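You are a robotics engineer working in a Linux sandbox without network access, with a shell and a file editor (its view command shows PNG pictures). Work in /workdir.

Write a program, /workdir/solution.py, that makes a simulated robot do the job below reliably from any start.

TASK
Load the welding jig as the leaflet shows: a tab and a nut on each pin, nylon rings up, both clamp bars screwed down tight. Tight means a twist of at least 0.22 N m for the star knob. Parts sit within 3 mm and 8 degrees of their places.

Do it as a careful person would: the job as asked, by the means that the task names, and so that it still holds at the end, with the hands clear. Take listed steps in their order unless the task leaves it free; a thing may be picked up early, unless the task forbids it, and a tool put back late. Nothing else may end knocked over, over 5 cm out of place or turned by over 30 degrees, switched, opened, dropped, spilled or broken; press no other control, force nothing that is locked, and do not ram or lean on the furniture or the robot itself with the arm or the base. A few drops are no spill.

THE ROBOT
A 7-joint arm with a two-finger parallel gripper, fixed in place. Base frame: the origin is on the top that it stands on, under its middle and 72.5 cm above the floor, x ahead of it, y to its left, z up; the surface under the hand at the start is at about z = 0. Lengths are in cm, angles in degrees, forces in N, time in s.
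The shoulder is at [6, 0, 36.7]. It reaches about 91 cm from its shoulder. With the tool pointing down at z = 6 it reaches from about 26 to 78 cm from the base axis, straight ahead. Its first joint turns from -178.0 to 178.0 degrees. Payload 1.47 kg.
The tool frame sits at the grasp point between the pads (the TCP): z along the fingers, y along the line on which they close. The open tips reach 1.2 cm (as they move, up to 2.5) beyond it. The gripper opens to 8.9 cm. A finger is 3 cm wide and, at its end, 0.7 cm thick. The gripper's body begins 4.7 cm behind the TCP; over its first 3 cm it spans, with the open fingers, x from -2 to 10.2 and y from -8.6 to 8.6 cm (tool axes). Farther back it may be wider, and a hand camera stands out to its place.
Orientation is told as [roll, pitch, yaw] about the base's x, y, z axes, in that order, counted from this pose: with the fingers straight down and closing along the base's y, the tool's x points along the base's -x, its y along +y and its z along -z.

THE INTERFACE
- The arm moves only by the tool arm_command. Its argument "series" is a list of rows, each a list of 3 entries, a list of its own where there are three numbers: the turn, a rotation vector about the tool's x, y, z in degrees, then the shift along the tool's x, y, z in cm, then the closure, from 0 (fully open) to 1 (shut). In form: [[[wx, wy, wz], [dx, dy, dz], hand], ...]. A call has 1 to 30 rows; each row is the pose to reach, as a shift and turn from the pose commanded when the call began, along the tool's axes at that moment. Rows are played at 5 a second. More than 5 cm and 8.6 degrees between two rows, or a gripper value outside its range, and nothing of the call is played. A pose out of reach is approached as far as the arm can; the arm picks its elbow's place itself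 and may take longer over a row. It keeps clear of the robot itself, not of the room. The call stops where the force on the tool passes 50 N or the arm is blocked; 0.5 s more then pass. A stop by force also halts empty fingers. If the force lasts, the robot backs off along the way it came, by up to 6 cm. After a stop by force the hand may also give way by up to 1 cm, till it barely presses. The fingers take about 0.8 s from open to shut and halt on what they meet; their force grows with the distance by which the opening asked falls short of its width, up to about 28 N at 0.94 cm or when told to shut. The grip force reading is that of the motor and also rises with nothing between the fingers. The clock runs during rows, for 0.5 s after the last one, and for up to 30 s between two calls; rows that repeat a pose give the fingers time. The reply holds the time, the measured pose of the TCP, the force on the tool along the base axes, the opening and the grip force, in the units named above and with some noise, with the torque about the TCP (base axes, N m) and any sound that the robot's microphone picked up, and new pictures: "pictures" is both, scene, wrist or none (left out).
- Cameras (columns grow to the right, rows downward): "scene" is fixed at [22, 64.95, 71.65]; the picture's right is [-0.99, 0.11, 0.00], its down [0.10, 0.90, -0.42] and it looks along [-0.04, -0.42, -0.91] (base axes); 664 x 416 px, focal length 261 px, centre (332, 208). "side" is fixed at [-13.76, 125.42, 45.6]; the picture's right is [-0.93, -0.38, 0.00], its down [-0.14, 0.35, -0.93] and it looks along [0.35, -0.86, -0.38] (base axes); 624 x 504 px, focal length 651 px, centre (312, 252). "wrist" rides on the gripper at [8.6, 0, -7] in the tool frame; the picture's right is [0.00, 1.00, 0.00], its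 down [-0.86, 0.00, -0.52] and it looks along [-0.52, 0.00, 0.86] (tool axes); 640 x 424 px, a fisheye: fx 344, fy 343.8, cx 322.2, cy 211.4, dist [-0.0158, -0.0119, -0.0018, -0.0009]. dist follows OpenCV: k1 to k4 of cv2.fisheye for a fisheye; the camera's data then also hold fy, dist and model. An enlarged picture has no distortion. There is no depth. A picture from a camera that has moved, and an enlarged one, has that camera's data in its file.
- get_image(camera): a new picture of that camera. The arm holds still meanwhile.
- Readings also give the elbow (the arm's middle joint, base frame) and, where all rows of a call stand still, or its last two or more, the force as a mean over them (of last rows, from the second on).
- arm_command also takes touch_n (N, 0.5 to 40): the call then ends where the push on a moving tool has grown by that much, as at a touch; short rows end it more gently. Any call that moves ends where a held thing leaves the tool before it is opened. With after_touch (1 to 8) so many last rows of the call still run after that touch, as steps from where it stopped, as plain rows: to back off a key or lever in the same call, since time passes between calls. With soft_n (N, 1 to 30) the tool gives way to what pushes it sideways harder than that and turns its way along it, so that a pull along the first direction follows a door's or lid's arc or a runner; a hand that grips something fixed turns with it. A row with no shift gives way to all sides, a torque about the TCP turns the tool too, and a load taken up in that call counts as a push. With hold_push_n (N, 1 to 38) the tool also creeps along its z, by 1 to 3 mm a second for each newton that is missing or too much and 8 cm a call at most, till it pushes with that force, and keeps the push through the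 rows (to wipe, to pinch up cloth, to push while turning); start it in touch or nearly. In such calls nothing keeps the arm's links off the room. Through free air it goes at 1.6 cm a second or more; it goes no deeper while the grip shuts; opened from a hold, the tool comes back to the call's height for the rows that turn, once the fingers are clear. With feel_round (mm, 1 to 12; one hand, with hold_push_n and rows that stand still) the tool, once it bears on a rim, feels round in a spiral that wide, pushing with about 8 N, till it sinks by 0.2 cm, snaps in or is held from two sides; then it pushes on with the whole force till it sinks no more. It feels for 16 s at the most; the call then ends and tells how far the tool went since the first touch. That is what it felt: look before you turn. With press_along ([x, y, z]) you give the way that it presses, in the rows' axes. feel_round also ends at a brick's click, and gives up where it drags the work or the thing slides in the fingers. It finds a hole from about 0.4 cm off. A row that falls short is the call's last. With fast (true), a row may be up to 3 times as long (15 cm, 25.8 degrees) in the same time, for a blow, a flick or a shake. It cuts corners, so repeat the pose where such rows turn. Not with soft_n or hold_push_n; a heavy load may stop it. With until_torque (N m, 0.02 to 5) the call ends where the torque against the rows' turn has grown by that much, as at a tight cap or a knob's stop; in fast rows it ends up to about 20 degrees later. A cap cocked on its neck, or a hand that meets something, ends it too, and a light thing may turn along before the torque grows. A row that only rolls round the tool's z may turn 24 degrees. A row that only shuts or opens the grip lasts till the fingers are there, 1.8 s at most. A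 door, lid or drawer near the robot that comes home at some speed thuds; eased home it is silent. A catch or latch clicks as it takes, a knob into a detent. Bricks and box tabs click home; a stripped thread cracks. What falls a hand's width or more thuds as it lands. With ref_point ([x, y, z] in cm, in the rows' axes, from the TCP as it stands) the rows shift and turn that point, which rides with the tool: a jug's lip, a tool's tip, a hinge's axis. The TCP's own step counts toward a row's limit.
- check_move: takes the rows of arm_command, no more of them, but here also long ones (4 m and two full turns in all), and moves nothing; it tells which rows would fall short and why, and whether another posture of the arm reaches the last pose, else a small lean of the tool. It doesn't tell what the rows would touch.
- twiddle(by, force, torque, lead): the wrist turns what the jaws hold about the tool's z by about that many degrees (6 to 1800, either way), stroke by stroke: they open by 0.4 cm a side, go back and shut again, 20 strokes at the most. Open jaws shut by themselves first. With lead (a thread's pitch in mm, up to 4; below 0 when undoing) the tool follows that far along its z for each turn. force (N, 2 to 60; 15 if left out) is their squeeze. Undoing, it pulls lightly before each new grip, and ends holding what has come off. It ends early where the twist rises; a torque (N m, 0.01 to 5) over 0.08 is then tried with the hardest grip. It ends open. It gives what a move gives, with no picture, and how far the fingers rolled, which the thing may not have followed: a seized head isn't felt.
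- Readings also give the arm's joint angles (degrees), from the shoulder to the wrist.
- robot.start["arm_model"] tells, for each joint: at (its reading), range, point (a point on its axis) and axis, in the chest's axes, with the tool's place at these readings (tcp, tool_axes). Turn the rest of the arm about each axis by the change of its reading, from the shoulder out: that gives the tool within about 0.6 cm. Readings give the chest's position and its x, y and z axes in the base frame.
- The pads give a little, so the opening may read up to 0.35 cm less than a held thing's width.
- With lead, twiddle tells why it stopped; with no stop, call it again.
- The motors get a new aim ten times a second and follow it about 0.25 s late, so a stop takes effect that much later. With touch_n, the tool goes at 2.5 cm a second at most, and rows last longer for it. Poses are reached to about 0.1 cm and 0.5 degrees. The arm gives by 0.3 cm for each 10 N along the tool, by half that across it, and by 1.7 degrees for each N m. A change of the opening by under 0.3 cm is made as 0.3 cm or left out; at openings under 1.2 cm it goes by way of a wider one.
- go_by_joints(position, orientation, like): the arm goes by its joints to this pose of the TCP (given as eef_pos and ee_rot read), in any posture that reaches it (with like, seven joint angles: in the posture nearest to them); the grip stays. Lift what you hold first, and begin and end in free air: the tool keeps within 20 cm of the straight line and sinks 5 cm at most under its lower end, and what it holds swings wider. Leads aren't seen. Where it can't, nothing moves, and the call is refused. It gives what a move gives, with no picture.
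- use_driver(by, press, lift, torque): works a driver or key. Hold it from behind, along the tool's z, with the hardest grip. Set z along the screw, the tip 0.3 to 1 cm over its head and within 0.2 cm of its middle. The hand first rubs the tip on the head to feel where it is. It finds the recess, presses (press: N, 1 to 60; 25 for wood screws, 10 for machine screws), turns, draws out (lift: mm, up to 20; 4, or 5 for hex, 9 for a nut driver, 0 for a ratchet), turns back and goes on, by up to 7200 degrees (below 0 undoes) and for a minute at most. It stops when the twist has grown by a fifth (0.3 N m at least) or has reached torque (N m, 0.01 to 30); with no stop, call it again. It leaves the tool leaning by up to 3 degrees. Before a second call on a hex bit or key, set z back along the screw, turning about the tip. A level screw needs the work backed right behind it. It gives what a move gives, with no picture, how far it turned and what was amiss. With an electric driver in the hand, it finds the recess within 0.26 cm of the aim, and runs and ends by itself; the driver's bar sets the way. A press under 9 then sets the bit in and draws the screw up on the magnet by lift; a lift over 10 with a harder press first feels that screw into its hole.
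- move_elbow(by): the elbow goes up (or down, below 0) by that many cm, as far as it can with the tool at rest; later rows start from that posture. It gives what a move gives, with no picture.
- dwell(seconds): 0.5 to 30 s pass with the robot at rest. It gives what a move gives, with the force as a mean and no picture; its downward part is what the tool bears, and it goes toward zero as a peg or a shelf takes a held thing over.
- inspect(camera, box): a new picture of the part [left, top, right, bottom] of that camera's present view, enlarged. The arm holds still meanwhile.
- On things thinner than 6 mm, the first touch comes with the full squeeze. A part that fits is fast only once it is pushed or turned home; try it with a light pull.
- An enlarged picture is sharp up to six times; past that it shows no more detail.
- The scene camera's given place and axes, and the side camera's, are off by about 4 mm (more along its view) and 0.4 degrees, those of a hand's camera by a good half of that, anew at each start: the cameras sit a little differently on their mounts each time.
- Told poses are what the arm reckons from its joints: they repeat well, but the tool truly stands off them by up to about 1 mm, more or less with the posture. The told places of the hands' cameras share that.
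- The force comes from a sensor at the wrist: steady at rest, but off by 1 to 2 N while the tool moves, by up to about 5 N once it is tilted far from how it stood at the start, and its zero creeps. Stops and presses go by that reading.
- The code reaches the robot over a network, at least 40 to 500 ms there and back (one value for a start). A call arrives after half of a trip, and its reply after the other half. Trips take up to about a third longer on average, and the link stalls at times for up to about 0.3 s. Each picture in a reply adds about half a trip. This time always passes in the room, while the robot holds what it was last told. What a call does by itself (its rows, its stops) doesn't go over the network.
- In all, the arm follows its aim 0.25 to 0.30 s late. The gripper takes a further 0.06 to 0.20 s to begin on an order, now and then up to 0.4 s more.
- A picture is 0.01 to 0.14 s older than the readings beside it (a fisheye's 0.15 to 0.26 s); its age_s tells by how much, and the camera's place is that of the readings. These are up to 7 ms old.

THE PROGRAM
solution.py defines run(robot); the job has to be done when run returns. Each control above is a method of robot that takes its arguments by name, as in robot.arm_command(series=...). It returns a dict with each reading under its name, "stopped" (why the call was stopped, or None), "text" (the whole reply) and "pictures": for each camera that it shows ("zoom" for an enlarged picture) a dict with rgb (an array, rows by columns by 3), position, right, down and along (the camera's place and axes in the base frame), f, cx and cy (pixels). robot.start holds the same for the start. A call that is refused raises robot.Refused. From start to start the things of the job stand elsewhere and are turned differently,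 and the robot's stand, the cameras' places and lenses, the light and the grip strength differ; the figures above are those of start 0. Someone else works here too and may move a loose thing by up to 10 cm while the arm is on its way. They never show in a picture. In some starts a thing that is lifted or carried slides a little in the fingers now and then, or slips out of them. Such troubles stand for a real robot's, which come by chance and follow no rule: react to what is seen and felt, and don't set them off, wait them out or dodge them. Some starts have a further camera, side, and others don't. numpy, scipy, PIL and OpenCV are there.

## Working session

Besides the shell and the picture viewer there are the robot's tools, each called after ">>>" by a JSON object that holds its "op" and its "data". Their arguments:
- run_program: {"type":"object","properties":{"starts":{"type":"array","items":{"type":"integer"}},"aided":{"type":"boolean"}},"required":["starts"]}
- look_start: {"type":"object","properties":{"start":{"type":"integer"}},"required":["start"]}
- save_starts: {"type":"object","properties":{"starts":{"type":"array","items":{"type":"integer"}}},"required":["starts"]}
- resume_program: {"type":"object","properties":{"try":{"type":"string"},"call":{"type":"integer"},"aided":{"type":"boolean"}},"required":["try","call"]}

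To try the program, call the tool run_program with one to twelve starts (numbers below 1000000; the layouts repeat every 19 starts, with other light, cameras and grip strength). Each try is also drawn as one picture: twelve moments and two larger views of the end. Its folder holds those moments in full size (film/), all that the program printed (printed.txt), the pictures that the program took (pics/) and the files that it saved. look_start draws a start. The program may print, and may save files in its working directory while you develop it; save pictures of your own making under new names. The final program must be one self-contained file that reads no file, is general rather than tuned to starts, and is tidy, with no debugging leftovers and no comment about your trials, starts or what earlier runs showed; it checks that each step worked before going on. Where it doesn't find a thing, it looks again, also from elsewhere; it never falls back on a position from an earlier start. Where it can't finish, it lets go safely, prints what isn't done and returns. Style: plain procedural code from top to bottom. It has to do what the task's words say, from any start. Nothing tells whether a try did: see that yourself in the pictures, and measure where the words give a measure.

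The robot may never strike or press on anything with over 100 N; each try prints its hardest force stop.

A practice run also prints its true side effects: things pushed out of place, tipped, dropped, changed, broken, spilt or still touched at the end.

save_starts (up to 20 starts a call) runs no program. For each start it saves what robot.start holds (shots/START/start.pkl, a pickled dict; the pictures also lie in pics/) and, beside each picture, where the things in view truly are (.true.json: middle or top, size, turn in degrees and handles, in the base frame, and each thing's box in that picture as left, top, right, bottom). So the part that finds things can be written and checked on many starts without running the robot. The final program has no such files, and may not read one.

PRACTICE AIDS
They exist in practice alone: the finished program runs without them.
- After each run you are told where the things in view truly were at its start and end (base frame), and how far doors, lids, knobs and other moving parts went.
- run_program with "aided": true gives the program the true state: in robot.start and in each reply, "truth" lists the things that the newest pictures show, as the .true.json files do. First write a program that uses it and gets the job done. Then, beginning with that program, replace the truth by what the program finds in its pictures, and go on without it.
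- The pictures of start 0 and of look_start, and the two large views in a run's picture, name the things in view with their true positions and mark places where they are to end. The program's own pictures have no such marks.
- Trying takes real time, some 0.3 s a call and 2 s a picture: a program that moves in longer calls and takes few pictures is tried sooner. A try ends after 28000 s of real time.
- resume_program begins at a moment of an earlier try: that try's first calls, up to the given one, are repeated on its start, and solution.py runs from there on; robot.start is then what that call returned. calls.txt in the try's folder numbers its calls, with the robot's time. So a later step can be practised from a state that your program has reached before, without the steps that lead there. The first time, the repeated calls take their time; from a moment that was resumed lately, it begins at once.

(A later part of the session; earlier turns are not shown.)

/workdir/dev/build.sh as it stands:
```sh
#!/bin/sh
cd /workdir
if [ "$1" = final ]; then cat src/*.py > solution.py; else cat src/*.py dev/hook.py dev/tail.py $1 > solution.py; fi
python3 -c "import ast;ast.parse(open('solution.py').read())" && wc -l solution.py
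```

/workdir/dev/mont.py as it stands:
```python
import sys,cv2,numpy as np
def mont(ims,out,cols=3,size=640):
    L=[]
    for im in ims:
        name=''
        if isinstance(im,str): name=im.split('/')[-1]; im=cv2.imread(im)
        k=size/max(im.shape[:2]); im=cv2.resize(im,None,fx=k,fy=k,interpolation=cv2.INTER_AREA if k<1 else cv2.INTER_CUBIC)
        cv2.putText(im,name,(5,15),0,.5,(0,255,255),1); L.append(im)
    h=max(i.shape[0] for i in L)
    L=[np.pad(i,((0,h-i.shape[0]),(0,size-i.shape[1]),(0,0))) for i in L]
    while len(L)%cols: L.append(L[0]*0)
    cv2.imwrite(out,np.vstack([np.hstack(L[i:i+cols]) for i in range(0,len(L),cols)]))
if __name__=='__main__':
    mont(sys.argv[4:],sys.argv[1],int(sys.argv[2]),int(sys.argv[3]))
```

```bash
cd /workdir && cat src/75_jig* src/78_survey* src/80_plan*
```

```text
# ---------------------------------------------------------------- the jig and the hand camera

def fit_rough_jig(view, rough):
    """The jig's pose near a rough one, whichever way round it stands, and the quality of the fit."""
    starts = [rough @ flat(0, 0, 0, flip + yaw) for flip in (0, 180) for yaw in np.arange(-15, 16, 1.5)]
    likely = search(view, JIG, starts, grid((1, 0, 0), (0, 1, 0), 3.5, 0.25), 0.2, keep=6)
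    return max((fit([view], JIG, T, [1, 1, 0.4, 0, 0, 3], 0.6) for T in likely), key=lambda entry: entry[1])


def find_jig(job):
    """Spot the jig in the scene camera, else by a sweep of the hand camera, and confirm it from above."""
    for angle in (None, 0, 40, 80, 120, -40, -80, -120):
        if angle is None:
            view = make_view(job["robot"].start["pictures"]["scene"])
        elif look_at(job, 48 * heading(angle), 42, SAFE_HEIGHT):
            view = photograph(job)
        else:
            continue
        score, rough = spot_jig(view)
        if score > 0.1 and look_at(job, rough[:3, 3], 40, SAFE_HEIGHT):
            jig, quality = fit_rough_jig(photograph(job, rough[:3, 3], 22), rough)
            if quality > 0.45:
                job["jig"] = flat(*jig[:2, 3], 0, bearing(jig[:3, 0]))
                return True
    return False


def calibrate(job):
    """Look at the jig closely from several sides; settle its pose and how the camera sits on the hand."""
    jig, matches = job["jig"], []
    for twist, x in ((-130, -7), (-45, 7), (45, -7), (130, 7)):
        target = apply(jig, (x, 0, PAD_TOP))
        if not look_at(job, target, 19, twists=[twist]):
            continue
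        view = photograph(job, target, 9)
        likely = search(view, JIG, [jig], grid((1, 0, 0), (0, 1, 0), 1.5, 0.08), 0.08)[0]
        seen, quality = fit([view], JIG, likely, [0.5, 0.5, 0.5, 0.5, 0.5, 1], 0.3)
        if quality > 0.45:
            matches.append((view, *match_edges(view, JIG, seen, 3)))
    if len(matches) < 2:
        return False

    def misses(v):
        error = pose(v[3:6], v[6:])
        return edge_misses([(dict(view, T=view["told"] @ error), *rest) for view, *rest in matches], jig @ flat(v[0], v[1], 0, v[2]))

    values, weights = np.zeros(9), 0.03 * np.concatenate([match[4] for match in matches])
    for scale in (60, 20, 8, 5):
        values = solve(misses, weights, values, [1, 1, 2] + [0.25] * 6, scale)
    job["jig"], job["mount error"] = jig @ flat(values[0], values[1], 0, values[2]), pose(values[3:6], values[6:])
    return np.median(np.abs(misses(values))) < 4


# ---------------------------------------------------------------- keeping track of the parts

def missing(job, kind):
    return NEEDED[kind] - sum(part["kind"] == kind for part in job["parts"])


def over_jig(job, T):
    x, y, _ = apply(inverse(job["jig"]), T[:3, 3])
    return abs(x) < PLATE[0] and PLATE[1] < y < PLATE[2]


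def candidates(job, view, kind, ways):
    """Poses beside the jig at which this picture seems to show a part that isn't known yet, the best first."""
    eye = view["T"][:3, 3]
    places = [place for way in ways for place in likely_places(view, kind, way, eye, min(40, 1.1 * eye[2]))]
    for score, T in sorted(places, key=lambda place: -place[0])[:40]:
        known = with_blocks(job, view)
        if over_jig(job, T) or hidden(T[None, :3, 3], eye, known["blocks"], -0.2)[0] or not has_colour_of(view, kind, T):
            continue
        T, quality = fit([known], SHAPES[kind], T, [0.5, 0.5, 0, 0, 0, 8], 0.3)
        if score + quality > (0.9 if len(ways) == 1 else 0.7):
            yield T


def look_again(job, part):
    """Refine a loose part's pose from an enlarged picture. False if it isn't there."""
    kind, T = part["kind"], part["T"]
    view = with_blocks(job, photograph(job, T[:3, 3], norm(HALF_SIZE[kind]) + 1.5), part)
    turns = np.arange(-30, 30, 5) if SYMMETRY[kind] == 60 else np.arange(-12, 13, 1.5)
    T, quality = fit_part(view, kind, [nudged(T, np.r_[0, 0, 0, 0, 0, turn], np.eye(3)) for turn in turns], 1.1)
    good = quality > min(GOOD_FIT, 0.7 * part.get("quality", 1))
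    if good:
        part["T"] = T
    return good


def note_parts(job, view):
    """Add the missing parts that this picture shows, lying as they were laid out, to the known ones."""
    for kind in NEEDED:
        way = raised(RESTS[kind][0], RISER_TOP if kind == "tab" else 0)
        for T in itertools.islice(candidates(job, view, kind, [way]), missing(job, kind) and missing(job, kind) + 2):
            part = {"kind": kind, "T": T, "seated": False}
            if missing(job, kind) and look_again(job, part):
                job["parts"].append(part)


def fade_known(job, view):
    """The view with the edges of the jig and of the known parts faded, so that what is new stands out."""
    view = with_blocks(job, view)
    known = np.zeros(view["rgb"].shape[:2], np.float32)
    for shape, T in [(JIG_OUTLINE, job["jig"])] + [(SHAPES[part["kind"]], part["T"]) for part in job["parts"]]:
        radius = round(0.13 * pixels_per_cm(view, T[:3, 3]))
        for pixel in project(view, apply(T, seen_edges(view, shape, T)[:, :3])):
            cv2.circle(known, np.round(pixel).astype(int).tolist(), radius, 1, -1)
    novelty = 1 - 0.7 * known
    return dict(view, novelty=novelty, field=view["field"] * novelty[..., None])


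def is_supported(job, kind, T):
    """True if a part at this pose would touch something without being deep inside it."""
    points = apply(T, SHAPES[kind]["edges"][:, :3])
    things = [dict(thing, margin=0) for thing in surroundings(job)]
    return -0.4 < clearance(points, things) < 0.9


def locate(job, kind, views, centre, extent):
    """The pose of a part that lies in any way near the centre, and the quality of its fit to the views."""
    best = (None, 0.0)
    for any_lean in (False, True):
        for start in likely_poses(views, kind, centre, extent, any_lean):
            T, quality = fit(views, SHAPES[kind], start, [0.5, 0.5, 0.5, 12, 12, 12], 0.5)
            if quality > best[1] and is_supported(job, kind, T) and sum(has_colour_of(view, kind, T) for view in views) > len(views) / 2:
                best = (T, quality)
        if best[1] > 0.6:
            break
    return best


def settled(kind, T):
    """A measured pose made exactly level, and put on the surface under it, where it nearly is."""
    for axis in (T[:3, 2], T[:3, 1]):
        if abs(axis[2]) > 0.99:
            T = nudged(T, np.r_[0, 0, 0, np.degrees(np.cross(axis, (0, 0, np.sign(axis[2]))))], np.eye(3))
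    underside = apply(T, SHAPES[kind]["edges"][:, :3])[:, 2].min()
    gap = min(np.array([0, BOARD_TOP, PLATE_TOP, RISER_TOP, PAD_TOP, PAD_TOP + 0.6]) - underside, key=abs)
    return raised(T, gap) if abs(gap) < 0.25 else T


def search_spot(job, kind, centre, extent):
    """Look at a spot from three sides for a part that may lie in any way. True if one was found and noted."""
    centre, views = np.r_[centre[:2], 2.0], []
    for twists in ((0, 20, -20), (110, 80, 50, 30), (-110, -80, -50, -30)):
        if look_at(job, centre, 16 + extent, 12, twists, slanted=True):
            views.append(fade_known(job, photograph(job, centre, extent + 4)))
    T, quality = locate(job, kind, views, centre, extent) if len(views) > 1 else (None, 0)
    if quality > FAIR_FIT:
        job["parts"].append({"kind": kind, "T": settled(kind, T), "seated": False, "quality": quality})
    return quality > FAIR_FIT


def seek_part(job, kind, near):
    """Look for a missing part: round where it was last, then over the bench and the jig. True if it was found."""
    job["opening"] = FULL_OPENING
    if search_spot(job, kind, near, 11):
        return True
    spots = [apply(job["jig"], (x, y, 0)) for x in (0, -20, 20, -38, 38, 52) for y in (-14, 14)]
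    ways, tried = RESTS[kind] + [raised(RESTS[kind][0], RISER_TOP)], []
    for spot in sorted(spots, key=lambda spot: norm(spot - near)):
        if not look_at(job, spot, 32, 12):
            continue
        for T in list(itertools.islice(candidates(job, photograph(job), kind, ways), 2)):
            if all(norm((T - other)[:2, 3]) > 2 for other in tried):
                tried.append(T)
                if search_spot(job, kind, T[:3, 3], 3):
                    return True
    return any(search_spot(job, kind, apply(job["jig"], (x, 0, 0)), 7) for x in (-12, 0, 12))


def survey(job):
    """From high above, find the leaflet, the cartons and the parts. True if the leaflet was found."""
    jig, views, leaflet, best = job["jig"], [], None, 0.45
    for x, y in ((0, 4), (-30, 10), (30, 10), (0, 16), (30, -10), (-30, -10), (48, 4), (0, -14), (-14, 16), (14, 16)):
        if len(views) >= 3 and leaflet is not None and not any(missing(job, kind) for kind in NEEDED):
            break
        if not look_at(job, apply(jig, (x, y, 0)), 40, SAFE_HEIGHT):
            continue
        views.append(photograph(job))
        if leaflet is None and abs(x) < 20:
            T, quality = fit_leaflet(views[-1], jig)
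            if quality > best:
                leaflet = flat(*T[:2, 3], 0, bearing(T[:3, 0]))
                job["fixed"].append(obstacle(moved_solid(leaflet, LEAFLET["solids"][0]), 0.9))
        note_parts(job, views[-1])
    if leaflet is None:
        return False
    tabs = [part["T"] for part in job["parts"] if part["kind"] == "tab" and part["T"][2, 3] > RISER_TOP]
    job["fixed"] += [obstacle(planes, 0.9) for planes in find_cartons(views, jig, tabs)]
    for T in tabs:
        for x, y, top in ((5.0, 4.1, BOARD_TOP), (2.3, 1.3, RISER_TOP)):
            job["fixed"].append(obstacle(moved_solid(raised(T, -T[2, 3]), solid(rectangle(-x, x, -y, y), 0, top)), 0.05))
    standing = [part["T"][:3, 3] for part in job["parts"]] + [apply(leaflet, (x, 0, 0)) for x in (-21, 21)]
    job["bench"] = solid(hull_of(standing + [apply(jig, (x, -14, 0)) for x in (-17, 17)]), -1, 9)
    return True


# ---------------------------------------------------------------- planning grasps

def off_upright(kind, T):
    """How far a part leans; tabs and bars are the same either way up."""
    return min(lean_of(T), 180 - lean_of(T)) if SYMMETRY[kind] == 180 else lean_of(T)


def closing_ways(kind, T):
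    """The directions in which the fingers can close on a part: (direction, width, extra cost)."""
    sizes, axes = 2 * np.array(HALF_SIZE[kind]), T[:3, :3]
    if kind == "knob":
        ways = [(axes @ heading(bearing(axes[2]) + turn), sizes[0], 0) for turn in range(0, 180, 15)]
    elif kind == "nut":
        ways = [(axes @ heading(turn + 30 * i), sizes[i], 35 * (1 - i)) for turn in (0, 60, 120) for i in (0, 1)]
        ways.append((axes[:, 2], sizes[2], 0))
    else:
        ways = [(axes[:, i], sizes[i], 0) for i in range(3) if sizes[i] < FULL_OPENING]
    return [way for way in ways if abs(way[0][2]) < 0.72]


def grasp_pose(point, azimuth, width, depth, tilt=0, roll=0):
    """The tool's pose that has the point on its pads and the leading corner of the fingers this deep below it."""
    sine, cosine = abs(np.sin(np.radians(tilt))), np.cos(np.radians(tilt))
    inset = min(1.5, max(depth, 0.3) / (2 * sine + 1e-9))
    on_pads = (np.sign(tilt) * (inset - 1.5), 0, finger_reach(width) - (depth - inset * sine) / cosine)
    return hand_pose(point, azimuth, tilt, roll) @ pose(-np.array(on_pads))


def grasps(job, kind, T):
    """Ways to take a part, the plainest first. Fingers that close askew or rolled turn the part as they meet it."""
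    middle = apply(T, (0, 0, GRASP_HEIGHT[kind]))
    outward, twist_now = bearing(middle - SHOULDER), twist_of(job["commanded"])
    ways = []
    for (direction, width, extra), side in itertools.product(closing_ways(kind, T), (-90, 90)):
        azimuth = bearing(direction) + side
        slope = np.sign(side) * -np.degrees(np.arcsin(direction[2]))
        along, length = heading(azimuth), 1.2
        if SYMMETRY[kind] == 180:
            axis = np.abs(along @ T[:3, :3]).argmax()
            along, length = T[:3, axis], HALF_SIZE[kind][axis]
        twist = wrap(azimuth - outward)
        for tilt in TILTS:
            cost = extra + abs(tilt) + abs(slope) + 0.06 * (abs(twist) + abs(twist - twist_now))
            if off_upright(kind, T) > 25:
                cost += 4 * max(6, best_set_down(kind, inverse(hand_pose(middle, azimuth, tilt, slope)) @ T)[1])
            rolls = {*ROLLS[kind], -round(slope)} if abs(slope) < 30 else ROLLS[kind]
            for skew, roll, offset, depth in itertools.product(SKEWS[kind], rolls, OFFSETS[kind], DEPTHS[kind]):
                if abs(offset) < length - 0.4:
                    total = cost + 3 * abs(skew) + 5 * abs(roll) + 15 * abs(offset) + 20 * (DEPTHS[kind][0] - depth)
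                    ways.append((total, middle + offset * along, azimuth, width, depth, tilt, slope, skew, roll))
    for cost, point, azimuth, width, depth, tilt, slope, skew, roll in sorted(ways, key=lambda way: way[0]):
        spread = width + (0.3 if kind == "nut" and skew else 3.2 * abs(np.tan(np.radians(skew))))
        yield {"tool": grasp_pose(point, azimuth + skew, width, depth, tilt, slope + roll), "cost": cost, "width": width,
               "grip": inverse(grasp_pose(point, azimuth, width, depth, tilt, slope)) @ T, "square": abs(roll) < 4,
               "spread": spread + 2 * HALF_SIZE[kind][2] * abs(np.sin(np.radians(roll)))}


def way_in(job, tool, widths, obstacles):
    """A pose above the grasp from which the hand can go straight in, or None."""
    if room_at(job, tool, widths, obstacles) < 0:
        return None
    back = -tool[:3, 2] / max(0.75, -tool[2, 2])
    for direction in (np.array([0, 0, 1]), back)[::1 if lean_of(tool) > 158 else -1]:
        if all(room_at(job, pose(share * LIFT * direction) @ tool, widths, obstacles) >= 0 for share in (1, 0.6, 0.3)):
            return pose(LIFT * direction) @ tool
    return None


def way_out(job, kind, T, grasp, obstacles):
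    """Waypoints that bring the grasped part into free air, if need be from under something; or None."""
    tool, points = grasp["tool"], part_points(kind, T)
    tight = min(0, clearance(points, obstacles)) - 0.03
    rise = (grasp["hover"] - tool)[:3, 3]
    slides = [distance * heading(bearing(tool[:3, 1]) + turn) + (0, 0, 0.1) for distance in (1, 3, 5) for turn in (90, -90, 0, 180)]
    for slide, lift in [(0 * rise, rise), (0 * rise, np.array([0, 0, LIFT]))] + [(slide, rise) for slide in slides]:
        shifts = np.vstack([np.linspace(0 * slide, slide, 4)[1:], np.linspace(slide, slide + lift, 9)[1:]])
        if (all(clearance(points + shift, obstacles) >= tight for shift in shifts) and clearance(points + shifts[-1], obstacles) >= 0
                and all(room_at(job, pose(shift) @ tool, [grasp["width"]], obstacles) >= 0 for shift in shifts[[2, 4, -1]])):
            return [pose(slide) @ tool, pose(slide + lift) @ tool]
    return None


def seating_height(kind):
    """How far above its seat a part is held to be clear of the pin or stud."""
    top = PIN_TOP if kind in ("tab", "nut") else STUD_TOP
    return top + HALF_SIZE[kind][2] - SEAT_HEIGHT[kind]


def plan_seating(job, kind, grip, width, seat, obstacles, start):
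    """The way round in which a part with this grip can best be put on its seat, or None."""
    upright = np.eye(4) if lean_of(start @ grip) < 90 or SYMMETRY[kind] != 180 else pose(turn=(180, 0, 0))
    options = []
    for yaw in range(0, 360, 20 if kind == "knob" else SYMMETRY[kind]):
        T = seat @ flat(0, 0, 0, yaw) @ upright
        tool = T @ inverse(grip)
        twist = twist_of(tool)
        options.append((0.1 * (abs(twist - twist_of(start)) + abs(twist)) + strain(job, tool), yaw, T, tool))
    for _, _, T, tool in sorted(options):
        if (room_at(job, tool, (width, width + 0.7), obstacles) >= 0
                and room_at(job, raised(tool, seating_height(kind) + 2), [width + 0.7], obstacles) >= 0):
            return T
    return None


def best_set_down(kind, grip):
    """The tilt and roll of the hand that bring a held part nearest to upright, and the lean that is left."""
    tilt, roll = np.radians(SET_DOWN_TURNS).T
    upright = np.column_stack([np.sin(tilt) * np.cos(roll), -np.sin(roll), -np.cos(tilt) * np.cos(roll)]) @ grip[:3, 2]
    leans = np.degrees(np.arccos(np.clip(np.abs(upright) if SYMMETRY[kind] == 180 else upright, -1, 1)))
    return SET_DOWN_TURNS[leans.argmin()], leans.min()


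def plan_grasp(job, part, seat, limit=HOPELESS_COST):
    """The best clear grasp that costs less than the limit, counting what it takes to seat the part; or None."""
    kind, T = part["kind"], part["T"]
    obstacles = surroundings(job, part)
    best = None
    for grasp in grasps(job, kind, T):
        tool = grasp["tool"]
        if grasp["cost"] >= limit:
            break
        if any(is_near(tool, other, 0.7, 7) for other in part.get("failed", [])):
            continue
        for spare in (1.6, 0.8):
            grasp["opening"] = grasp["spread"] + spare
            grasp["hover"] = way_in(job, tool, (grasp["opening"], grasp["width"]), obstacles)
            if grasp["hover"] is not None:
                break
        grasp["exit"] = None if grasp["hover"] is None else way_out(job, kind, T, grasp, obstacles)
        if grasp["exit"] is None:
            continue
        goal = plan_seating(job, kind, grasp["grip"], grasp["width"], seat, obstacles, tool) if grasp["square"] else None
        grasp["direct"] = goal is not None
        grasp["cost"] += 0.5 * strain(job, tool) + (strain(job, goal @ inverse(grasp["grip"])) if grasp["direct"] else REGRASP_COST)
        if grasp["cost"] < limit and attainable(job, tool) and attainable(job, grasp["hover"]):
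            best, limit = grasp, grasp["cost"]
    return best


def free_places(job, seat):
    """Tool poses that stand the held part on free spots of the bench, the roomy and near ones first."""
    kind, grip, obstacles = job["held"]["kind"], job["grip"], surroundings(job)
    widths = (job["width"], job["width"] + 1.5)
    things = [thing for thing in obstacles if len(thing["planes"]) > 1]
    turns = best_set_down(kind, grip)[0]
    spots = [spot for spot in job["jig"][:3, 3] + grid(job["jig"][:3, 0], job["jig"][:3, 1], 45, 2.5)
             if (job["bench"][:, :3] @ spot < job["bench"][:, 3]).all() and 27 < norm((spot - SHOULDER)[:2]) < 64]
    space = [clearance(spot + np.array([(0, 0, 0.5), (0, 0, 8)]), things) - HALF_SIZE[kind][1] for spot in spots]
    cost = [norm(spot - job["tool"][:3, 3]) + norm(spot - seat[:3, 3]) - 12 * min(room, 6) for spot, room in zip(spots, space)]
    for spot in [spots[i] for i in np.argsort(cost) if space[i] > 1.5]:
        for twist in (0, 45, -45, 90, -90):
            tool = hand_pose((0, 0, 0), bearing(spot - SHOULDER) + twist, *turns)
            points = np.vstack([part_points(kind, tool @ grip)] + [apply(tool, hand_points(round(width, 1))) for width in widths])
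            tool[:3, 3] = spot - (*(tool @ grip)[:2, 3], points[:, 2].min())
            if (clearance(part_points(kind, tool @ grip), things) >= 1.5
                    and room_at(job, raised(tool, 0.2), widths, obstacles) >= 0
                    and room_at(job, raised(tool, LIFT), widths, obstacles) >= 0):
                yield tool


def plan_set_down(job, seat):
    """A tool pose that puts the held part on the bench, if possible where it can be taken to its seat; or None."""
    part, grip = job["held"], job["grip"]
    places = list(itertools.islice(free_places(job, seat), 12))
    for tool in places if best_set_down(part["kind"], grip)[1] < 30 else []:
        T = tool @ grip
        lying = {"kind": part["kind"], "T": flat(*T[:2, 3], 0, bearing(T[:3, 0])) @ RESTS[part["kind"]][0]}
        if (plan_grasp(job, lying, seat, 50) or {}).get("direct"):
            return tool
    return places[0] if places else None
```

```bash
cd /workdir && cat src/85_act* src/90_run* dev/hook.py dev/tail.py dev/brief.py dev/lib.py tmp/t8.py
```

```text
# ---------------------------------------------------------------- handling the parts

def lose(job, part, where):
    """A part isn't where it was thought to be: forget it, get the hand clear and look for it."""
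    job["parts"] = [other for other in job["parts"] if other is not part]
    job["held"] = None
    if job["tool"][2, 3] < 10:
        job["opening"] = min(job["width"] + 0.8, FULL_OPENING)
        follow(job, [raised(job["commanded"], 3)], 0.5, touch_n=10)
    seek_part(job, part["kind"], np.r_[where[:2], 0])


def still_held(job):
    """True if the fingers still have the part, even if it has turned in them; if not, it is looked for."""
    if job["held"] is not None and abs(job["width"] - job["held width"]) > 0.4:
        set_opening(job, 0)
        job.update({"held width": job["width"], "direct": False})
        if job["width"] < 0.4:
            lose(job, job["held"], (job["tool"] @ job["grip"])[:3, 3])
    return job["held"] is not None


def hover_over(job, part, seat):
    """Plan a grasp, go above it and look again, until plan and hand agree. Returns the plan, or None."""
    for look in range(6):
        plan = plan_grasp(job, part, seat)
        if plan is None:
            return None
        job["opening"] = plan["opening"]
        if look and is_near(plan["hover"], job["commanded"], 0.8, 8):
            return plan
        if not travel(job, plan["hover"]):
            part.setdefault("failed", []).append(plan["tool"])
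            return None
        if not look_again(job, part):
            lose(job, part, part["T"][:3, 3])
            return None
    return None


def pick(job, part, seat):
    """Take a loose part. True if it is in the fingers, lifted."""
    plan = hover_over(job, part, seat)
    if plan is None:
        return False
    follow(job, [plan["hover"]])
    follow(job, [between(plan["tool"], plan["hover"], 0.5)], 0.5, touch_n=5)
    job["commanded"] = job["tool"]
    if not job["reply"]["stopped"] and not follow(job, [plan["tool"]], 0.4, touch_n=5):
        follow(job, [raised(job["commanded"], 0.15)])
    if is_near(plan["tool"], job["tool"], 0.45, 3):
        set_opening(job, 0)
    if not plan["width"] - 0.45 < job["width"] < plan["spread"] + 0.4:
        part.setdefault("failed", []).append(plan["tool"])
        set_opening(job, plan["opening"])
        follow(job, [plan["hover"]], 2)
        return False
    grip = inverse(job["tool"]) @ plan["tool"] @ plan["grip"]
    job.update({"held": part, "grip": grip, "held width": job["width"], "direct": plan["direct"]})
    lifted = follow(job, plan["exit"], 0.5, touch_n=12)
    if still_held(job) and not lifted and job["tool"][2, 3] < plan["exit"][-1][2, 3] - 1:
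        follow(job, [plan["tool"]], 0.5, touch_n=12)
        let_go(job, plan["opening"] - job["width"], LIFT)
        part.setdefault("failed", []).append(plan["tool"])
    return job["held"] is not None


def check_grip(job):
    """Measure how the part sits in the fingers. True if it was seen there."""
    kind, tool = job["held"]["kind"], job["tool"]
    shape, axes = SHAPES[kind], tool[:3, :3]
    expected = tool @ job["grip"]
    view = photograph(job, expected[:3, 3], 0.8 * norm(HALF_SIZE[kind]) + 1.2)
    twist = 8 if kind == "knob" else 1.5
    starts = [nudged(expected, np.r_[0, 0, 0, 0, turn, 0], axes) for turn in range(-30, 31, 5)]
    near = search(view, shape, [expected], grid(axes[:, 0], axes[:, 1], 0.25, 0.04), 0.04)
    far = search(view, shape, starts, grid(axes[:, 0], axes[:, 2], 1.5, 0.08), 0.06, keep=4)
    fits = [fit([view], shape, T, [0.3, 0.1, 0.03, 0.5, 0.7, twist], 0.12, axes) for T in near]
    for T in far:
        T, quality = fit([view], shape, T, [0.4, 0.2, 0.4, 1, 6, twist], 0.2, axes)
        fits.append((T, quality - 0.05))
    T, quality = max(fits, key=lambda entry: entry[1], default=(expected, 0))
    if quality > GOOD_FIT - 0.1:
        job["grip"] = inverse(tool) @ T
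    job["held"]["T"] = tool @ job["grip"]
    return quality > GOOD_FIT - 0.1


def jig_correction(job, seat):
    """The small shift by which the jig is seen off its known pose from here."""
    view = photograph(job, seat[:3, 3], 9)
    view["blocks"] += [planes for part in job["parts"] for planes in solids_of(part)]
    here = flat(*seat[:3, 3])
    T, quality = fit([view], JIG, job["jig"], [0.08, 0.08, 0.04, 0, 0, 0.02], 0.15)
    return pose((T @ inverse(job["jig"]) @ here)[:3, 3] - seat[:3, 3]) if quality > 0.4 else np.eye(4)


def let_go(job, spare, rise):
    """Open the fingers a little and lift them off the part."""
    job["held"].update(T=job["tool"] @ job["grip"], quality=1)
    job["held"] = None
    set_opening(job, job["width"] + spare)
    return follow(job, [raised(job["commanded"], rise)], 1.5)


def set_down(job, seat):
    """Put the held part on the bench, to take it again in a better way."""
    part = job["held"]
    tool = plan_set_down(job, seat)
    if tool is None:
        return False
    arrived = travel(job, raised(tool, LIFT))
    if not still_held(job) or not arrived:
        return False
    follow(job, [raised(tool, 1.5)], 0.5, touch_n=4) and follow(job, [raised(tool, -0.5)], 0.15, touch_n=3)
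    if not still_held(job):
        return False
    lean = off_upright(part["kind"], job["tool"] @ job["grip"])
    let_go(job, 1.5, LIFT)
    part["T"] = flat(*part["T"][:2, 3], 0, bearing(part["T"][:3, 0])) @ RESTS[part["kind"]][0]
    part["failed"] = []
    if lean > 10:
        lose(job, part, part["T"][:3, 3])
    return True


def lower_on_seat(job, goal):
    """Slide the held part down its pin or stud. Returns the height that it still lacks."""
    kind = job["held"]["kind"]
    tool, entry = goal @ inverse(job["grip"]), seating_height(kind)

    def lacking():
        return (job["tool"] @ job["grip"])[2, 3] - goal[2, 3]

    if home_in(job, tool, (entry + 0.9, entry + 0.6, entry + 0.35)) > 0.25:
        return lacking()
    follow(job, [raised(tool, -0.25)], 0.12, touch_n=4)
    on_line = norm((job["tool"] - tool)[:2, 3]) < 0.25
    if lacking() > 0.15 and job["width"] > job["held width"] - 0.4 and on_line and kind != "tab":
        down = job["tool"][:3, :3].T @ (0, 0, -1)
        rows = rows_for(np.eye(4), [np.eye(4)] * 15, job["opening"])
        take_reading(job, job["robot"].arm_command(series=rows, hold_push_n=8, feel_round=3, press_along=down.tolist()))
        if lacking() > 0.15:
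            follow(job, [raised(job["commanded"], -lacking() - 0.25)], 0.12, touch_n=5)
    return lacking()


def put_on_seat(job, seat):
    """Carry the held part over its seat and lower it. True once it is let go there."""
    kind = job["held"]["kind"]
    clear = seating_height(kind) + 1.3
    for _ in range(4):
        goal = plan_seating(job, kind, job["grip"], job["width"], seat, surroundings(job), job["commanded"])
        if goal is None:
            return False
        arrived = travel(job, raised(goal, clear) @ inverse(job["grip"]))
        if not (still_held(job) and arrived and job["direct"] and check_grip(job)):
            return False
        tool = goal @ inverse(job["grip"])
        if not is_near(raised(tool, clear), job["commanded"], 0.6, 4) or room_at(job, tool, [job["width"]], surroundings(job)) < -0.1:
            continue
        off_fence = pose(-FENCE_GAP[kind] * job["jig"][:3, 1])
        lacking = lower_on_seat(job, off_fence @ jig_correction(job, seat) @ goal)
        if lacking < 0.25 or job["width"] < job["held width"] - 0.4:
            let_go(job, job["held width"] + 0.7 - job["width"], seating_height(kind) + 2.5)
            return True
        follow(job, [raised(job["commanded"], clear - lacking)], 1)
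    return False


def sits_on(kind, T, seat):
    turn = abs(wrap((bearing(T[:3, 0]) - bearing(seat[:3, 0])) * 360 / SYMMETRY[kind])) * SYMMETRY[kind] / 360
    return norm((T - seat)[:3, 3]) < 0.26 and off_upright(kind, T) < 6 and (turn < 6 or kind == "knob")


def check_seated(job, part, seat):
    """Look at a part on the jig. True if it sits in its place."""
    kind = part["kind"]
    shape = SHAPES[kind]
    view = with_blocks(job, photograph(job, seat[:3, 3], 0.8 * norm(HALF_SIZE[kind]) + 1.5), part)
    turns = range(0, 60, 5) if SYMMETRY[kind] == 60 else range(-8, 9, 2)
    heights = np.arange(-1, 2.4, 0.06)[:, None] * (0, 0, 1)
    likely = search(view, shape, [seat @ flat(0, 0, 0, turn) for turn in turns], heights, 0.06)
    T, quality = max((fit([view], shape, T, [0.08, 0.08, 0.3, 2, 2, 4], 0.15) for T in likely),
                     key=lambda entry: entry[1], default=(seat, 0))
    part["seated"] = quality > FAIR_FIT and sits_on(kind, T, seat)
    if part["seated"]:
        part["T"] = T
    return part["seated"]


def next_part(job, kind, seat):
    """The loose part to take next: one that lies in the way of the seat, else the nearest that gave no trouble."""
    def distance(part):
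        return norm((part["T"] - seat)[:2, 3])

    loose = [part for part in job["parts"] if part["kind"] == kind and not part["seated"]]
    in_the_way = [part for part in loose if over_jig(job, part["T"]) and distance(part) < 2 * HALF_SIZE[kind][0]]
    return min(in_the_way or loose, key=lambda part: distance(part) + 100 * part.get("troubles", 0), default=None)


def fill(job, kind, seat):
    """Bring a part of this kind onto the seat. Returns the part, or None."""
    for _ in range(16):
        part = job["held"] or next_part(job, kind, seat)
        if part is None:
            if not (missing(job, kind) and seek_part(job, kind, seat[:3, 3])):
                return None
        elif job["held"] is None and sits_on(kind, part["T"], seat):
            part["seated"] = True
            return part
        elif job["held"] is None and not pick(job, part, seat):
            part["troubles"] = part.get("troubles", 0) + 1
        elif job["direct"] and put_on_seat(job, seat):
            if check_seated(job, part, seat):
                return part
            lose(job, part, seat[:3, 3])
        elif job["held"] is not None:
            set_down(job, seat)
    return None


def tighten(job, knob, seat):
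    """Screw a knob down from where it sits on its stud. True if it is down and tight."""
    job["opening"] = 2 * HALF_SIZE["knob"][0] + 1.4
    tool = grasp_pose(knob["T"][:3, 3] + (0, 0, GRASP_HEIGHT["knob"]), bearing(job["commanded"][:3, 0]), 3.6, DEPTHS["knob"][0])
    if not (travel(job, raised(tool, LIFT)) and follow(job, [tool], 0.4, touch_n=5)):
        return False
    for _ in range(8):
        reply = take_reading(job, job["robot"].twiddle(by=720, force=15, torque=TIGHTENING_TORQUE, lead=THREAD_PITCH_MM))
        if reply["stopped"]:
            break
    job["opening"] = job["width"]
    follow(job, [raised(job["commanded"], LIFT)], 1.5)
    return check_seated(job, knob, raised(seat, -KNOB_TRAVEL))


# ---------------------------------------------------------------- the job

def start_job(robot):
    job = {"robot": robot, "model": read_arm_model(robot.start), "opening": FULL_OPENING, "fixed": robot_body(),
           "jig": None, "parts": [], "held": None, "grip": None, "mount error": np.eye(4)}
    take_reading(job, robot.start)
    job["lens"] = make_view(robot.start["pictures"]["wrist"])
    job["mount"] = inverse(job["tool"]) @ job["lens"]["T"]
    return job


def load_jig(job):
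    """Do the leaflet's steps in order. Returns what isn't done, or None."""
    if not find_jig(job):
        return "the jig wasn't found"
    if not survey(job):
        return "the leaflet wasn't found"
    if not calibrate(job):
        return "the jig couldn't be measured"
    for kind in ("tab", "nut", "bar", "knob"):
        for x, y in [(x, 0) for x in PINS] if kind in ("tab", "nut") else [(x, STUD_Y) for x in STUDS]:
            seat = job["jig"] @ flat(x, y, SEAT_HEIGHT[kind], 90 if kind == "tab" else 0)
            part = fill(job, kind, seat)
            if part is None:
                return f"the {kind} at {x} cm along the jig isn't in place"
            if kind == "knob" and not tighten(job, part, seat):
                return f"the knob at {x} cm along the jig isn't tight"
    return None


def run(robot):
    job = start_job(robot)
    trouble = load_jig(job)
    follow(job, [raised(job["commanded"], 8)])
    print(f"Not done: {trouble}." if trouble else "The jig is loaded and both knobs are tight.")


# ---- development hooks
import pickle as _pk, time as _tm
np.set_printoptions(precision=2, suppress=True, linewidth=200)
_D = {'n': 0, 'depth': 0}
def log(*a):
    with open('log.txt', 'a') as f: print('  ' * _D['depth'] + ' '.join(str(x) for x in a), file=f)
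def _p(T):
    return '[%.2f %.2f %.2f | az %.1f lean %.1f]' % (*T[:3, 3], bearing(T[:3, 0]), min(lean_of(T), 180 - lean_of(T)) if T[2,2]<-0.3 else lean_of(T))
def _s(x):
    if isinstance(x, np.ndarray) and x.shape == (4, 4): return _p(x)
    if isinstance(x, dict):
        if 'robot' in x: return ''
        if 'rgb' in x: return 'view%s' % x.get('id', '')
        if 'kind' in x and 'T' in x: return '<%s %s>' % (x['kind'], _p(x['T']))
        if 'edges' in x: return 'shape'
        return '{' + ', '.join('%s: %s' % (k, _s(v)) for k, v in x.items()) + '}'
    if isinstance(x, (list, tuple)): return '(' + ', '.join(_s(y) for y in x[:5]) + (' ..%d' % len(x) if len(x) > 5 else '') + ')'
    if isinstance(x, (float, np.floating)): return '%.2f' % x
    if isinstance(x, np.ndarray) and x.size > 12: return 'array%s' % (x.shape,)
    return str(x)
def _trace(name, enter=False):
    f = globals().get(name)
    if f is None: return
    def g(*a, **k):
        args = ' '.join(_s(x) for x in a if _s(x)) + ''.join(' %s=%s' % (n, _s(v)) for n, v in k.items())
        t = _tm.process_time()
        if enter:
            log('>', name, args); _D['depth'] += 1
        try: r = f(*a, **k)
        finally:
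            if enter: _D['depth'] -= 1
        t = _tm.process_time() - t
        log('<' if enter else '-', name, '' if enter else args, '=>', _s(r), '(%.1fs)' % t if t > 1 else '')
        return r
    globals()[name] = g
_KNOWN = {'mean force', "joints allow a turn about the tool's z of", 'clock','eef_pos','ee_rot','ft_force','torque','width','gripper_force','joint angles','elbow','chest position','chest axes','stopped','text','pictures','truth','arm_model'}
_take = take_reading
def take_reading(job, reply, planned=None):
    r = _take(job, reply, planned); _D['job'] = job
    log('.', 't%.0f' % reply['clock'], _p(job['tool']), 'w%.2f' % reply['width'], 'F', reply['ft_force'], 'M', reply['torque'], 'J', [int(j) for j in reply['joint angles']], reply.get('stopped') or '',
        'g%.0f' % reply['gripper_force'], *['KEY %s: %s' % (k, str(v)[:100]) for k, v in reply.items() if k not in _KNOWN])
    return r
_photo = photograph
def photograph(job, *a, **k):
    v = _photo(job, *a, **k); _D['n'] += 1; v['id'] = _D['n']
    _pk.dump({k: x for k, x in v.items() if k != 'rgb'} | {'png': cv2.imencode('.jpg', v['rgb'][..., ::-1], [cv2.IMWRITE_JPEG_QUALITY, 97])[1], 'tool': job['tool'], 'width': job['width'], 'jig': job['jig']}, open('v%03d.pkl' % v['id'], 'wb'))
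    log('* view%d' % v['id'], 'f%.0f' % v['f'][0])
    return v

class _Spy:
    def __init__(self, robot): self.r = robot
    def __getattr__(self, n):
        f = getattr(self.r, n)
        if n != 'check_move': return f
        def g(**k):
            try: r = f(**k)
            except self.r.Refused as e:
                log('! check refused', str(e)[:200]); raise
            if 'fall short' in r['text']: log('! check', len(k['series']), r['text'][:260].replace('\n', ' '))
            return r
        return g
for _n in ('find_jig','survey','calibrate','straighten_arm','fill','pick','put_on_seat','set_down','tighten','lower_on_seat','home_in','lose','seek_part','search_spot','travel','look_at','final_check','take_off'): _trace(_n,True)
for _n in ('locate','plan_grasp','look_again','check_grip','jig_correction','check_seated','plan_set_down','find_cartons','fit_leaflet','fit_part','still_held'): _trace(_n)
_run = run
def run(robot):
    try: _run(_Spy(robot))
    finally:
        j = _D.get('job')
        if j:
            _pk.dump({k: v for k, v in j.items() if k not in ('robot', 'reply', 'lens')}, open('job.pkl', 'wb'))
            print('clock', j['reply']['clock'], 'views', _D['n'])
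_cg = check_grip
def check_grip(job):
    g = job['grip']; r = _cg(job); d = inverse(g) @ job['grip']; log('  grip change', (job['grip'] - g)[:3, 3], g[:3, :3] @ turn_of(d)); return r
import sys,re
# compact view of a log: python3 dev/brief.py run [from-pattern-count]
L=open(f'runs/{sys.argv[1]}/log.txt').read().split('\n')
skip=('still_held','fit_part','* view','< travel  => True','> travel','< look_at','plan_grasp')
a=int(sys.argv[2]) if len(sys.argv)>2 else 0; b=int(sys.argv[3]) if len(sys.argv)>3 else len(L)
for i,l in enumerate(L):
    if not a<=i<b or any(s in l for s in skip): continue
    l=re.sub(r' KEY (mean force|joints allow)[^K]*','',l); l=re.sub(r'stopped in row (\d+): the force on the tool changed.*',r'TOUCH\1',l)
    print(i,re.sub(r'^( +)',lambda m:' '*(len(m.group(1))//2),l)[:190])
import glob,json,pickle,os,time
for _f in sorted(glob.glob('/workdir/src/*.py')): exec(compile(open(_f).read(),_f,'exec'))
import sys; sys.path.insert(0,'/workdir/dev')
from mont import mont
np.set_printoptions(precision=2,suppress=True,linewidth=160)
def loadv(f):
    c=json.load(open(f.replace('.png','.json'))); c['rgb']=cv2.imread(f)[...,::-1].copy(); return make_view(c)
def draw(view,shape,T,im=None,col=(0,255,0),k=1,gamma=0.7):
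    if im is None:
        im=(255*(view['rgb'][...,::-1]/255.)**gamma).astype(np.uint8).copy()
        if k!=1: im=cv2.resize(im,None,fx=k,fy=k,interpolation=cv2.INTER_CUBIC)
    e=seen_edges(view,shape,T)
    for p in project(view,apply(T,e[:,:3])): cv2.circle(im,tuple(int(x) for x in np.round(((p+.5)*k-.5)*16)),14,col,-1,cv2.LINE_AA,4)
    return im
def tool_of(view):
    c=np.eye(4); c[:3,:3]=Rotation.from_matrix(np.array([[0,1,0],[-.8565,0,-.5162],[-.5162,0,.8565]]).T).as_matrix(); c[:3,3]=(8.57,0,-7.04)
    return view['told']@inverse(c)
def truth(s):
    T={}
    for f in glob.glob(f'/workdir/shots/{s}/pics/*.true.json'):
        for t in json.load(open(f))['things']: T[(t['name'],tuple(t['centre']))]=t
    return list(T.values())
def loadp(f):
    v=pickle.load(open(f,'rb')); v['rgb']=cv2.imdecode(v.pop('png'),1)[...,::-1].copy(); return v
def survey_views(run):
    J,e=pickle.load(open(f'runs/{run}/cal.pkl','rb')); L=[]
    for i in range(2,8):
        v=loadp(f'runs/{run}/v{i:03d}.pkl')
        if v['dist'] is not None: L.append(v)
    return J,e,L
RUNS={0:'009_start0',5:'009_start5',**{s:f'010_start{s}' for s in (1,3,7,9,11,14,17,18)}}
exec(open('dev/lib.py').read())
JJ=pickle.load(open('tmp/jigs.pkl','rb'))
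class R:
    class Refused(Exception): pass
    def check_move(self,series): return {'text':'ok'}
def mkjob(s):
    r=R(); r.start=pickle.load(open(f'shots/{s}/start.pkl','rb')); job=start_job(r); J=JJ[s]; job['jig']=J=flat(*J[:2,3],0,bearing(J[:3,0]))
    lf=None
    for t in truth(s):
        k=t['name'].split()[-1]
        if k in NEEDED: job['parts'].append({'kind':k,'T':flat(*t['centre'][:2],{'knob':1.35}.get(k,t['centre'][2]),t['yaw']),'seated':False})
        if k=='leaflet': lf=flat(*t['centre'][:2],0,t['yaw'])@pose((0,-9.65,0))
    if lf is None: lf=J@flat(0,18.5)
    job['fixed'].append(obstacle(moved_solid(lf,LEAFLET['solids'][0]),.9))
    job['fixed']+=[obstacle(moved_solid(J,solid(rectangle(a,b,26.5,42),0,10)),.9) for a,b in ((31,53),(-58,-30))]
    for p in job['parts']:
        if p['kind']=='tab':
            T=p['T']
            for x, y, top in ((5.0, 4.1, BOARD_TOP), (2.3, 1.3, RISER_TOP)):
                job["fixed"].append(obstacle(moved_solid(raised(T, -T[2, 3]), solid(rectangle(-x, x, -y, y), 0, top)), 0.05))
    standing = [part["T"][:3, 3] for part in job["parts"]] + [apply(lf, (x, 0, 0)) for x in (-21, 21)]
    job["bench"] = solid(hull_of(standing + [apply(J, (x, -14, 0)) for x in (-17, 17)]), -1, 9)
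    return job
if __name__=='__main__':
  for s in (map(int,sys.argv[1:]) if sys.argv[1:] else range(19)):
    job=mkjob(s); out=[]; t0=time.time()
    for kind in ("tab", "nut", "bar", "knob"):
        for x, y in [(x, 0) for x in PINS] if kind in ("tab", "nut") else [(x, STUD_Y) for x in STUDS]:
            seat = job["jig"] @ flat(x, y, SEAT_HEIGHT[kind], 90 if kind == "tab" else 0)
            L=sorted([p for p in job['parts'] if p['kind']==kind and not p['seated']],key=lambda p:norm(p['T'][:3,3]-seat[:3,3]))
            if not L: out.append(kind+':unknown'); continue
            for p in L:
                pl=plan_grasp(job,p,seat)
                if pl: break
            if pl is None: out.append('%s:NONE%s'%(kind,p['T'][:2,3])); p['T']=seat; p['seated']=True; continue
            d=plan_seating(job,kind,pl['grip'],pl['width'],seat,surroundings(job,p),pl['tool'])
            tilt=np.degrees(np.arcsin(pl['tool'][2,0])); o='%s%d'%(kind[0],round(tilt))
            if pl['spread']>pl['width']+.01: o+='skew'
            if not pl['square']: o+='ROLL'
            if not pl['direct']: d=None
            o+='(%d)'%pl['cost'] if pl['cost']>45 else ''
            if pl['opening']-pl['spread']<1: o+='n'
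            job['commanded']=job['tool']=pl['hover']
            if d is None:
                job.update(held=p,grip=pl['grip'],width=pl['width']); sd=plan_set_down(job,seat); job['held']=None
                o+='S%s'%(np.round(apply(inverse(job['jig']),sd[:3,3])[:2]) if sd is not None else 'NONE')
                d=seat
            out.append(o); (len(sys.argv)==2) and print(o,'%.1f'%(time.time()-t0),flush=True); p['T']=d; p['seated']=True
    print(s,*out,'%.0fs'%(time.time()-t0),flush=True)
```

```bash
cd /workdir && dev/build.sh && timeout 550 python3 tmp/t8.py
```

```text
1639 solution.py
0 t0 t0 t-35 t20(60)S[  5. -13.] n0 n0 n0 n-10 b0 b0 k0 k0 7s
1 t0 t0 t20(60)S[ -2. -13.] t20(55)S[ -2. -13.] n0 n0 n0 n0 b-10 b0 k0 k-10 9s
2 t0 t0 t0 t0 n0 n-10 n0 n0 b0 b0 k-20 k0 2s
3 t0 t0 t0 t20 n0 n20n n-10 n0 b0 b-40skew(149) k0 k0 6s
4 t0 t0 t0 t0 n0 n0n n0 n-35 b0 b0 k0 k0 1s
5 t-10 t0 t-20 t-10 n0 n0 n0 n0 b0 b-35skew(127) k0 k0 12s
6 t0 t0 t0 t-20 n0 n0 n0 n-10 b0 b0 k0n k0 1s
7 t0 t0 t-10 t-10 n-10 n-10 n10 n-10 b0 b-10 k0 k-10 2s
8 t-20 t-10 t-10 t0 n-20 n-20 n0 n0 b-10 b0 k-20 k0 7s
9 t0 t0 t0 t-20 n0 n0 n0 n0n b0 b-10 k0 k0 1s
10 t0 t0 t-20 t-20 n0 n0 n-10 n-28 b0 b-20 k0 k-20 12s
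11 t0 t10 t20 t58(131)S[ -8. -15.] n0 n-10 n0 n0 b0 b0 k-10 k-20 5s
12 t0 t0 t20 t30(72)S[ -5. -13.] n0 n0 n0 n20 b-10 b-35skew(123)n k0 k0 9s
13 t0 t0 t0 t30 n0 n0 n0 n0 b0 b-20 k0 k0 2s
14 t-10 t0 t-10 t0 n0 n0 n0 n30 b0 b0 k0 k0 2s
15 t0 t20 t0 t20(61)S[-15. -15.] n0 n0 n0 n0 b0 b0 k0 k-28 6s
16 t0 t20 t20(61)S[-10.  12.] t30(65)S[ 13. -15.] n0 n0 n0 n0 b0 b0 k0 k-10 11s
17 t0 t0 t0 t20 n0 n0 n-10 n0 b0 b0 k0 k-10 1s
18 t0 t0 t20(60)S[-15. -13.] t20(55)S[-17. -13.] n0 n0 n-10 n-35(46) b0 b0 k10 k-28 11s
```

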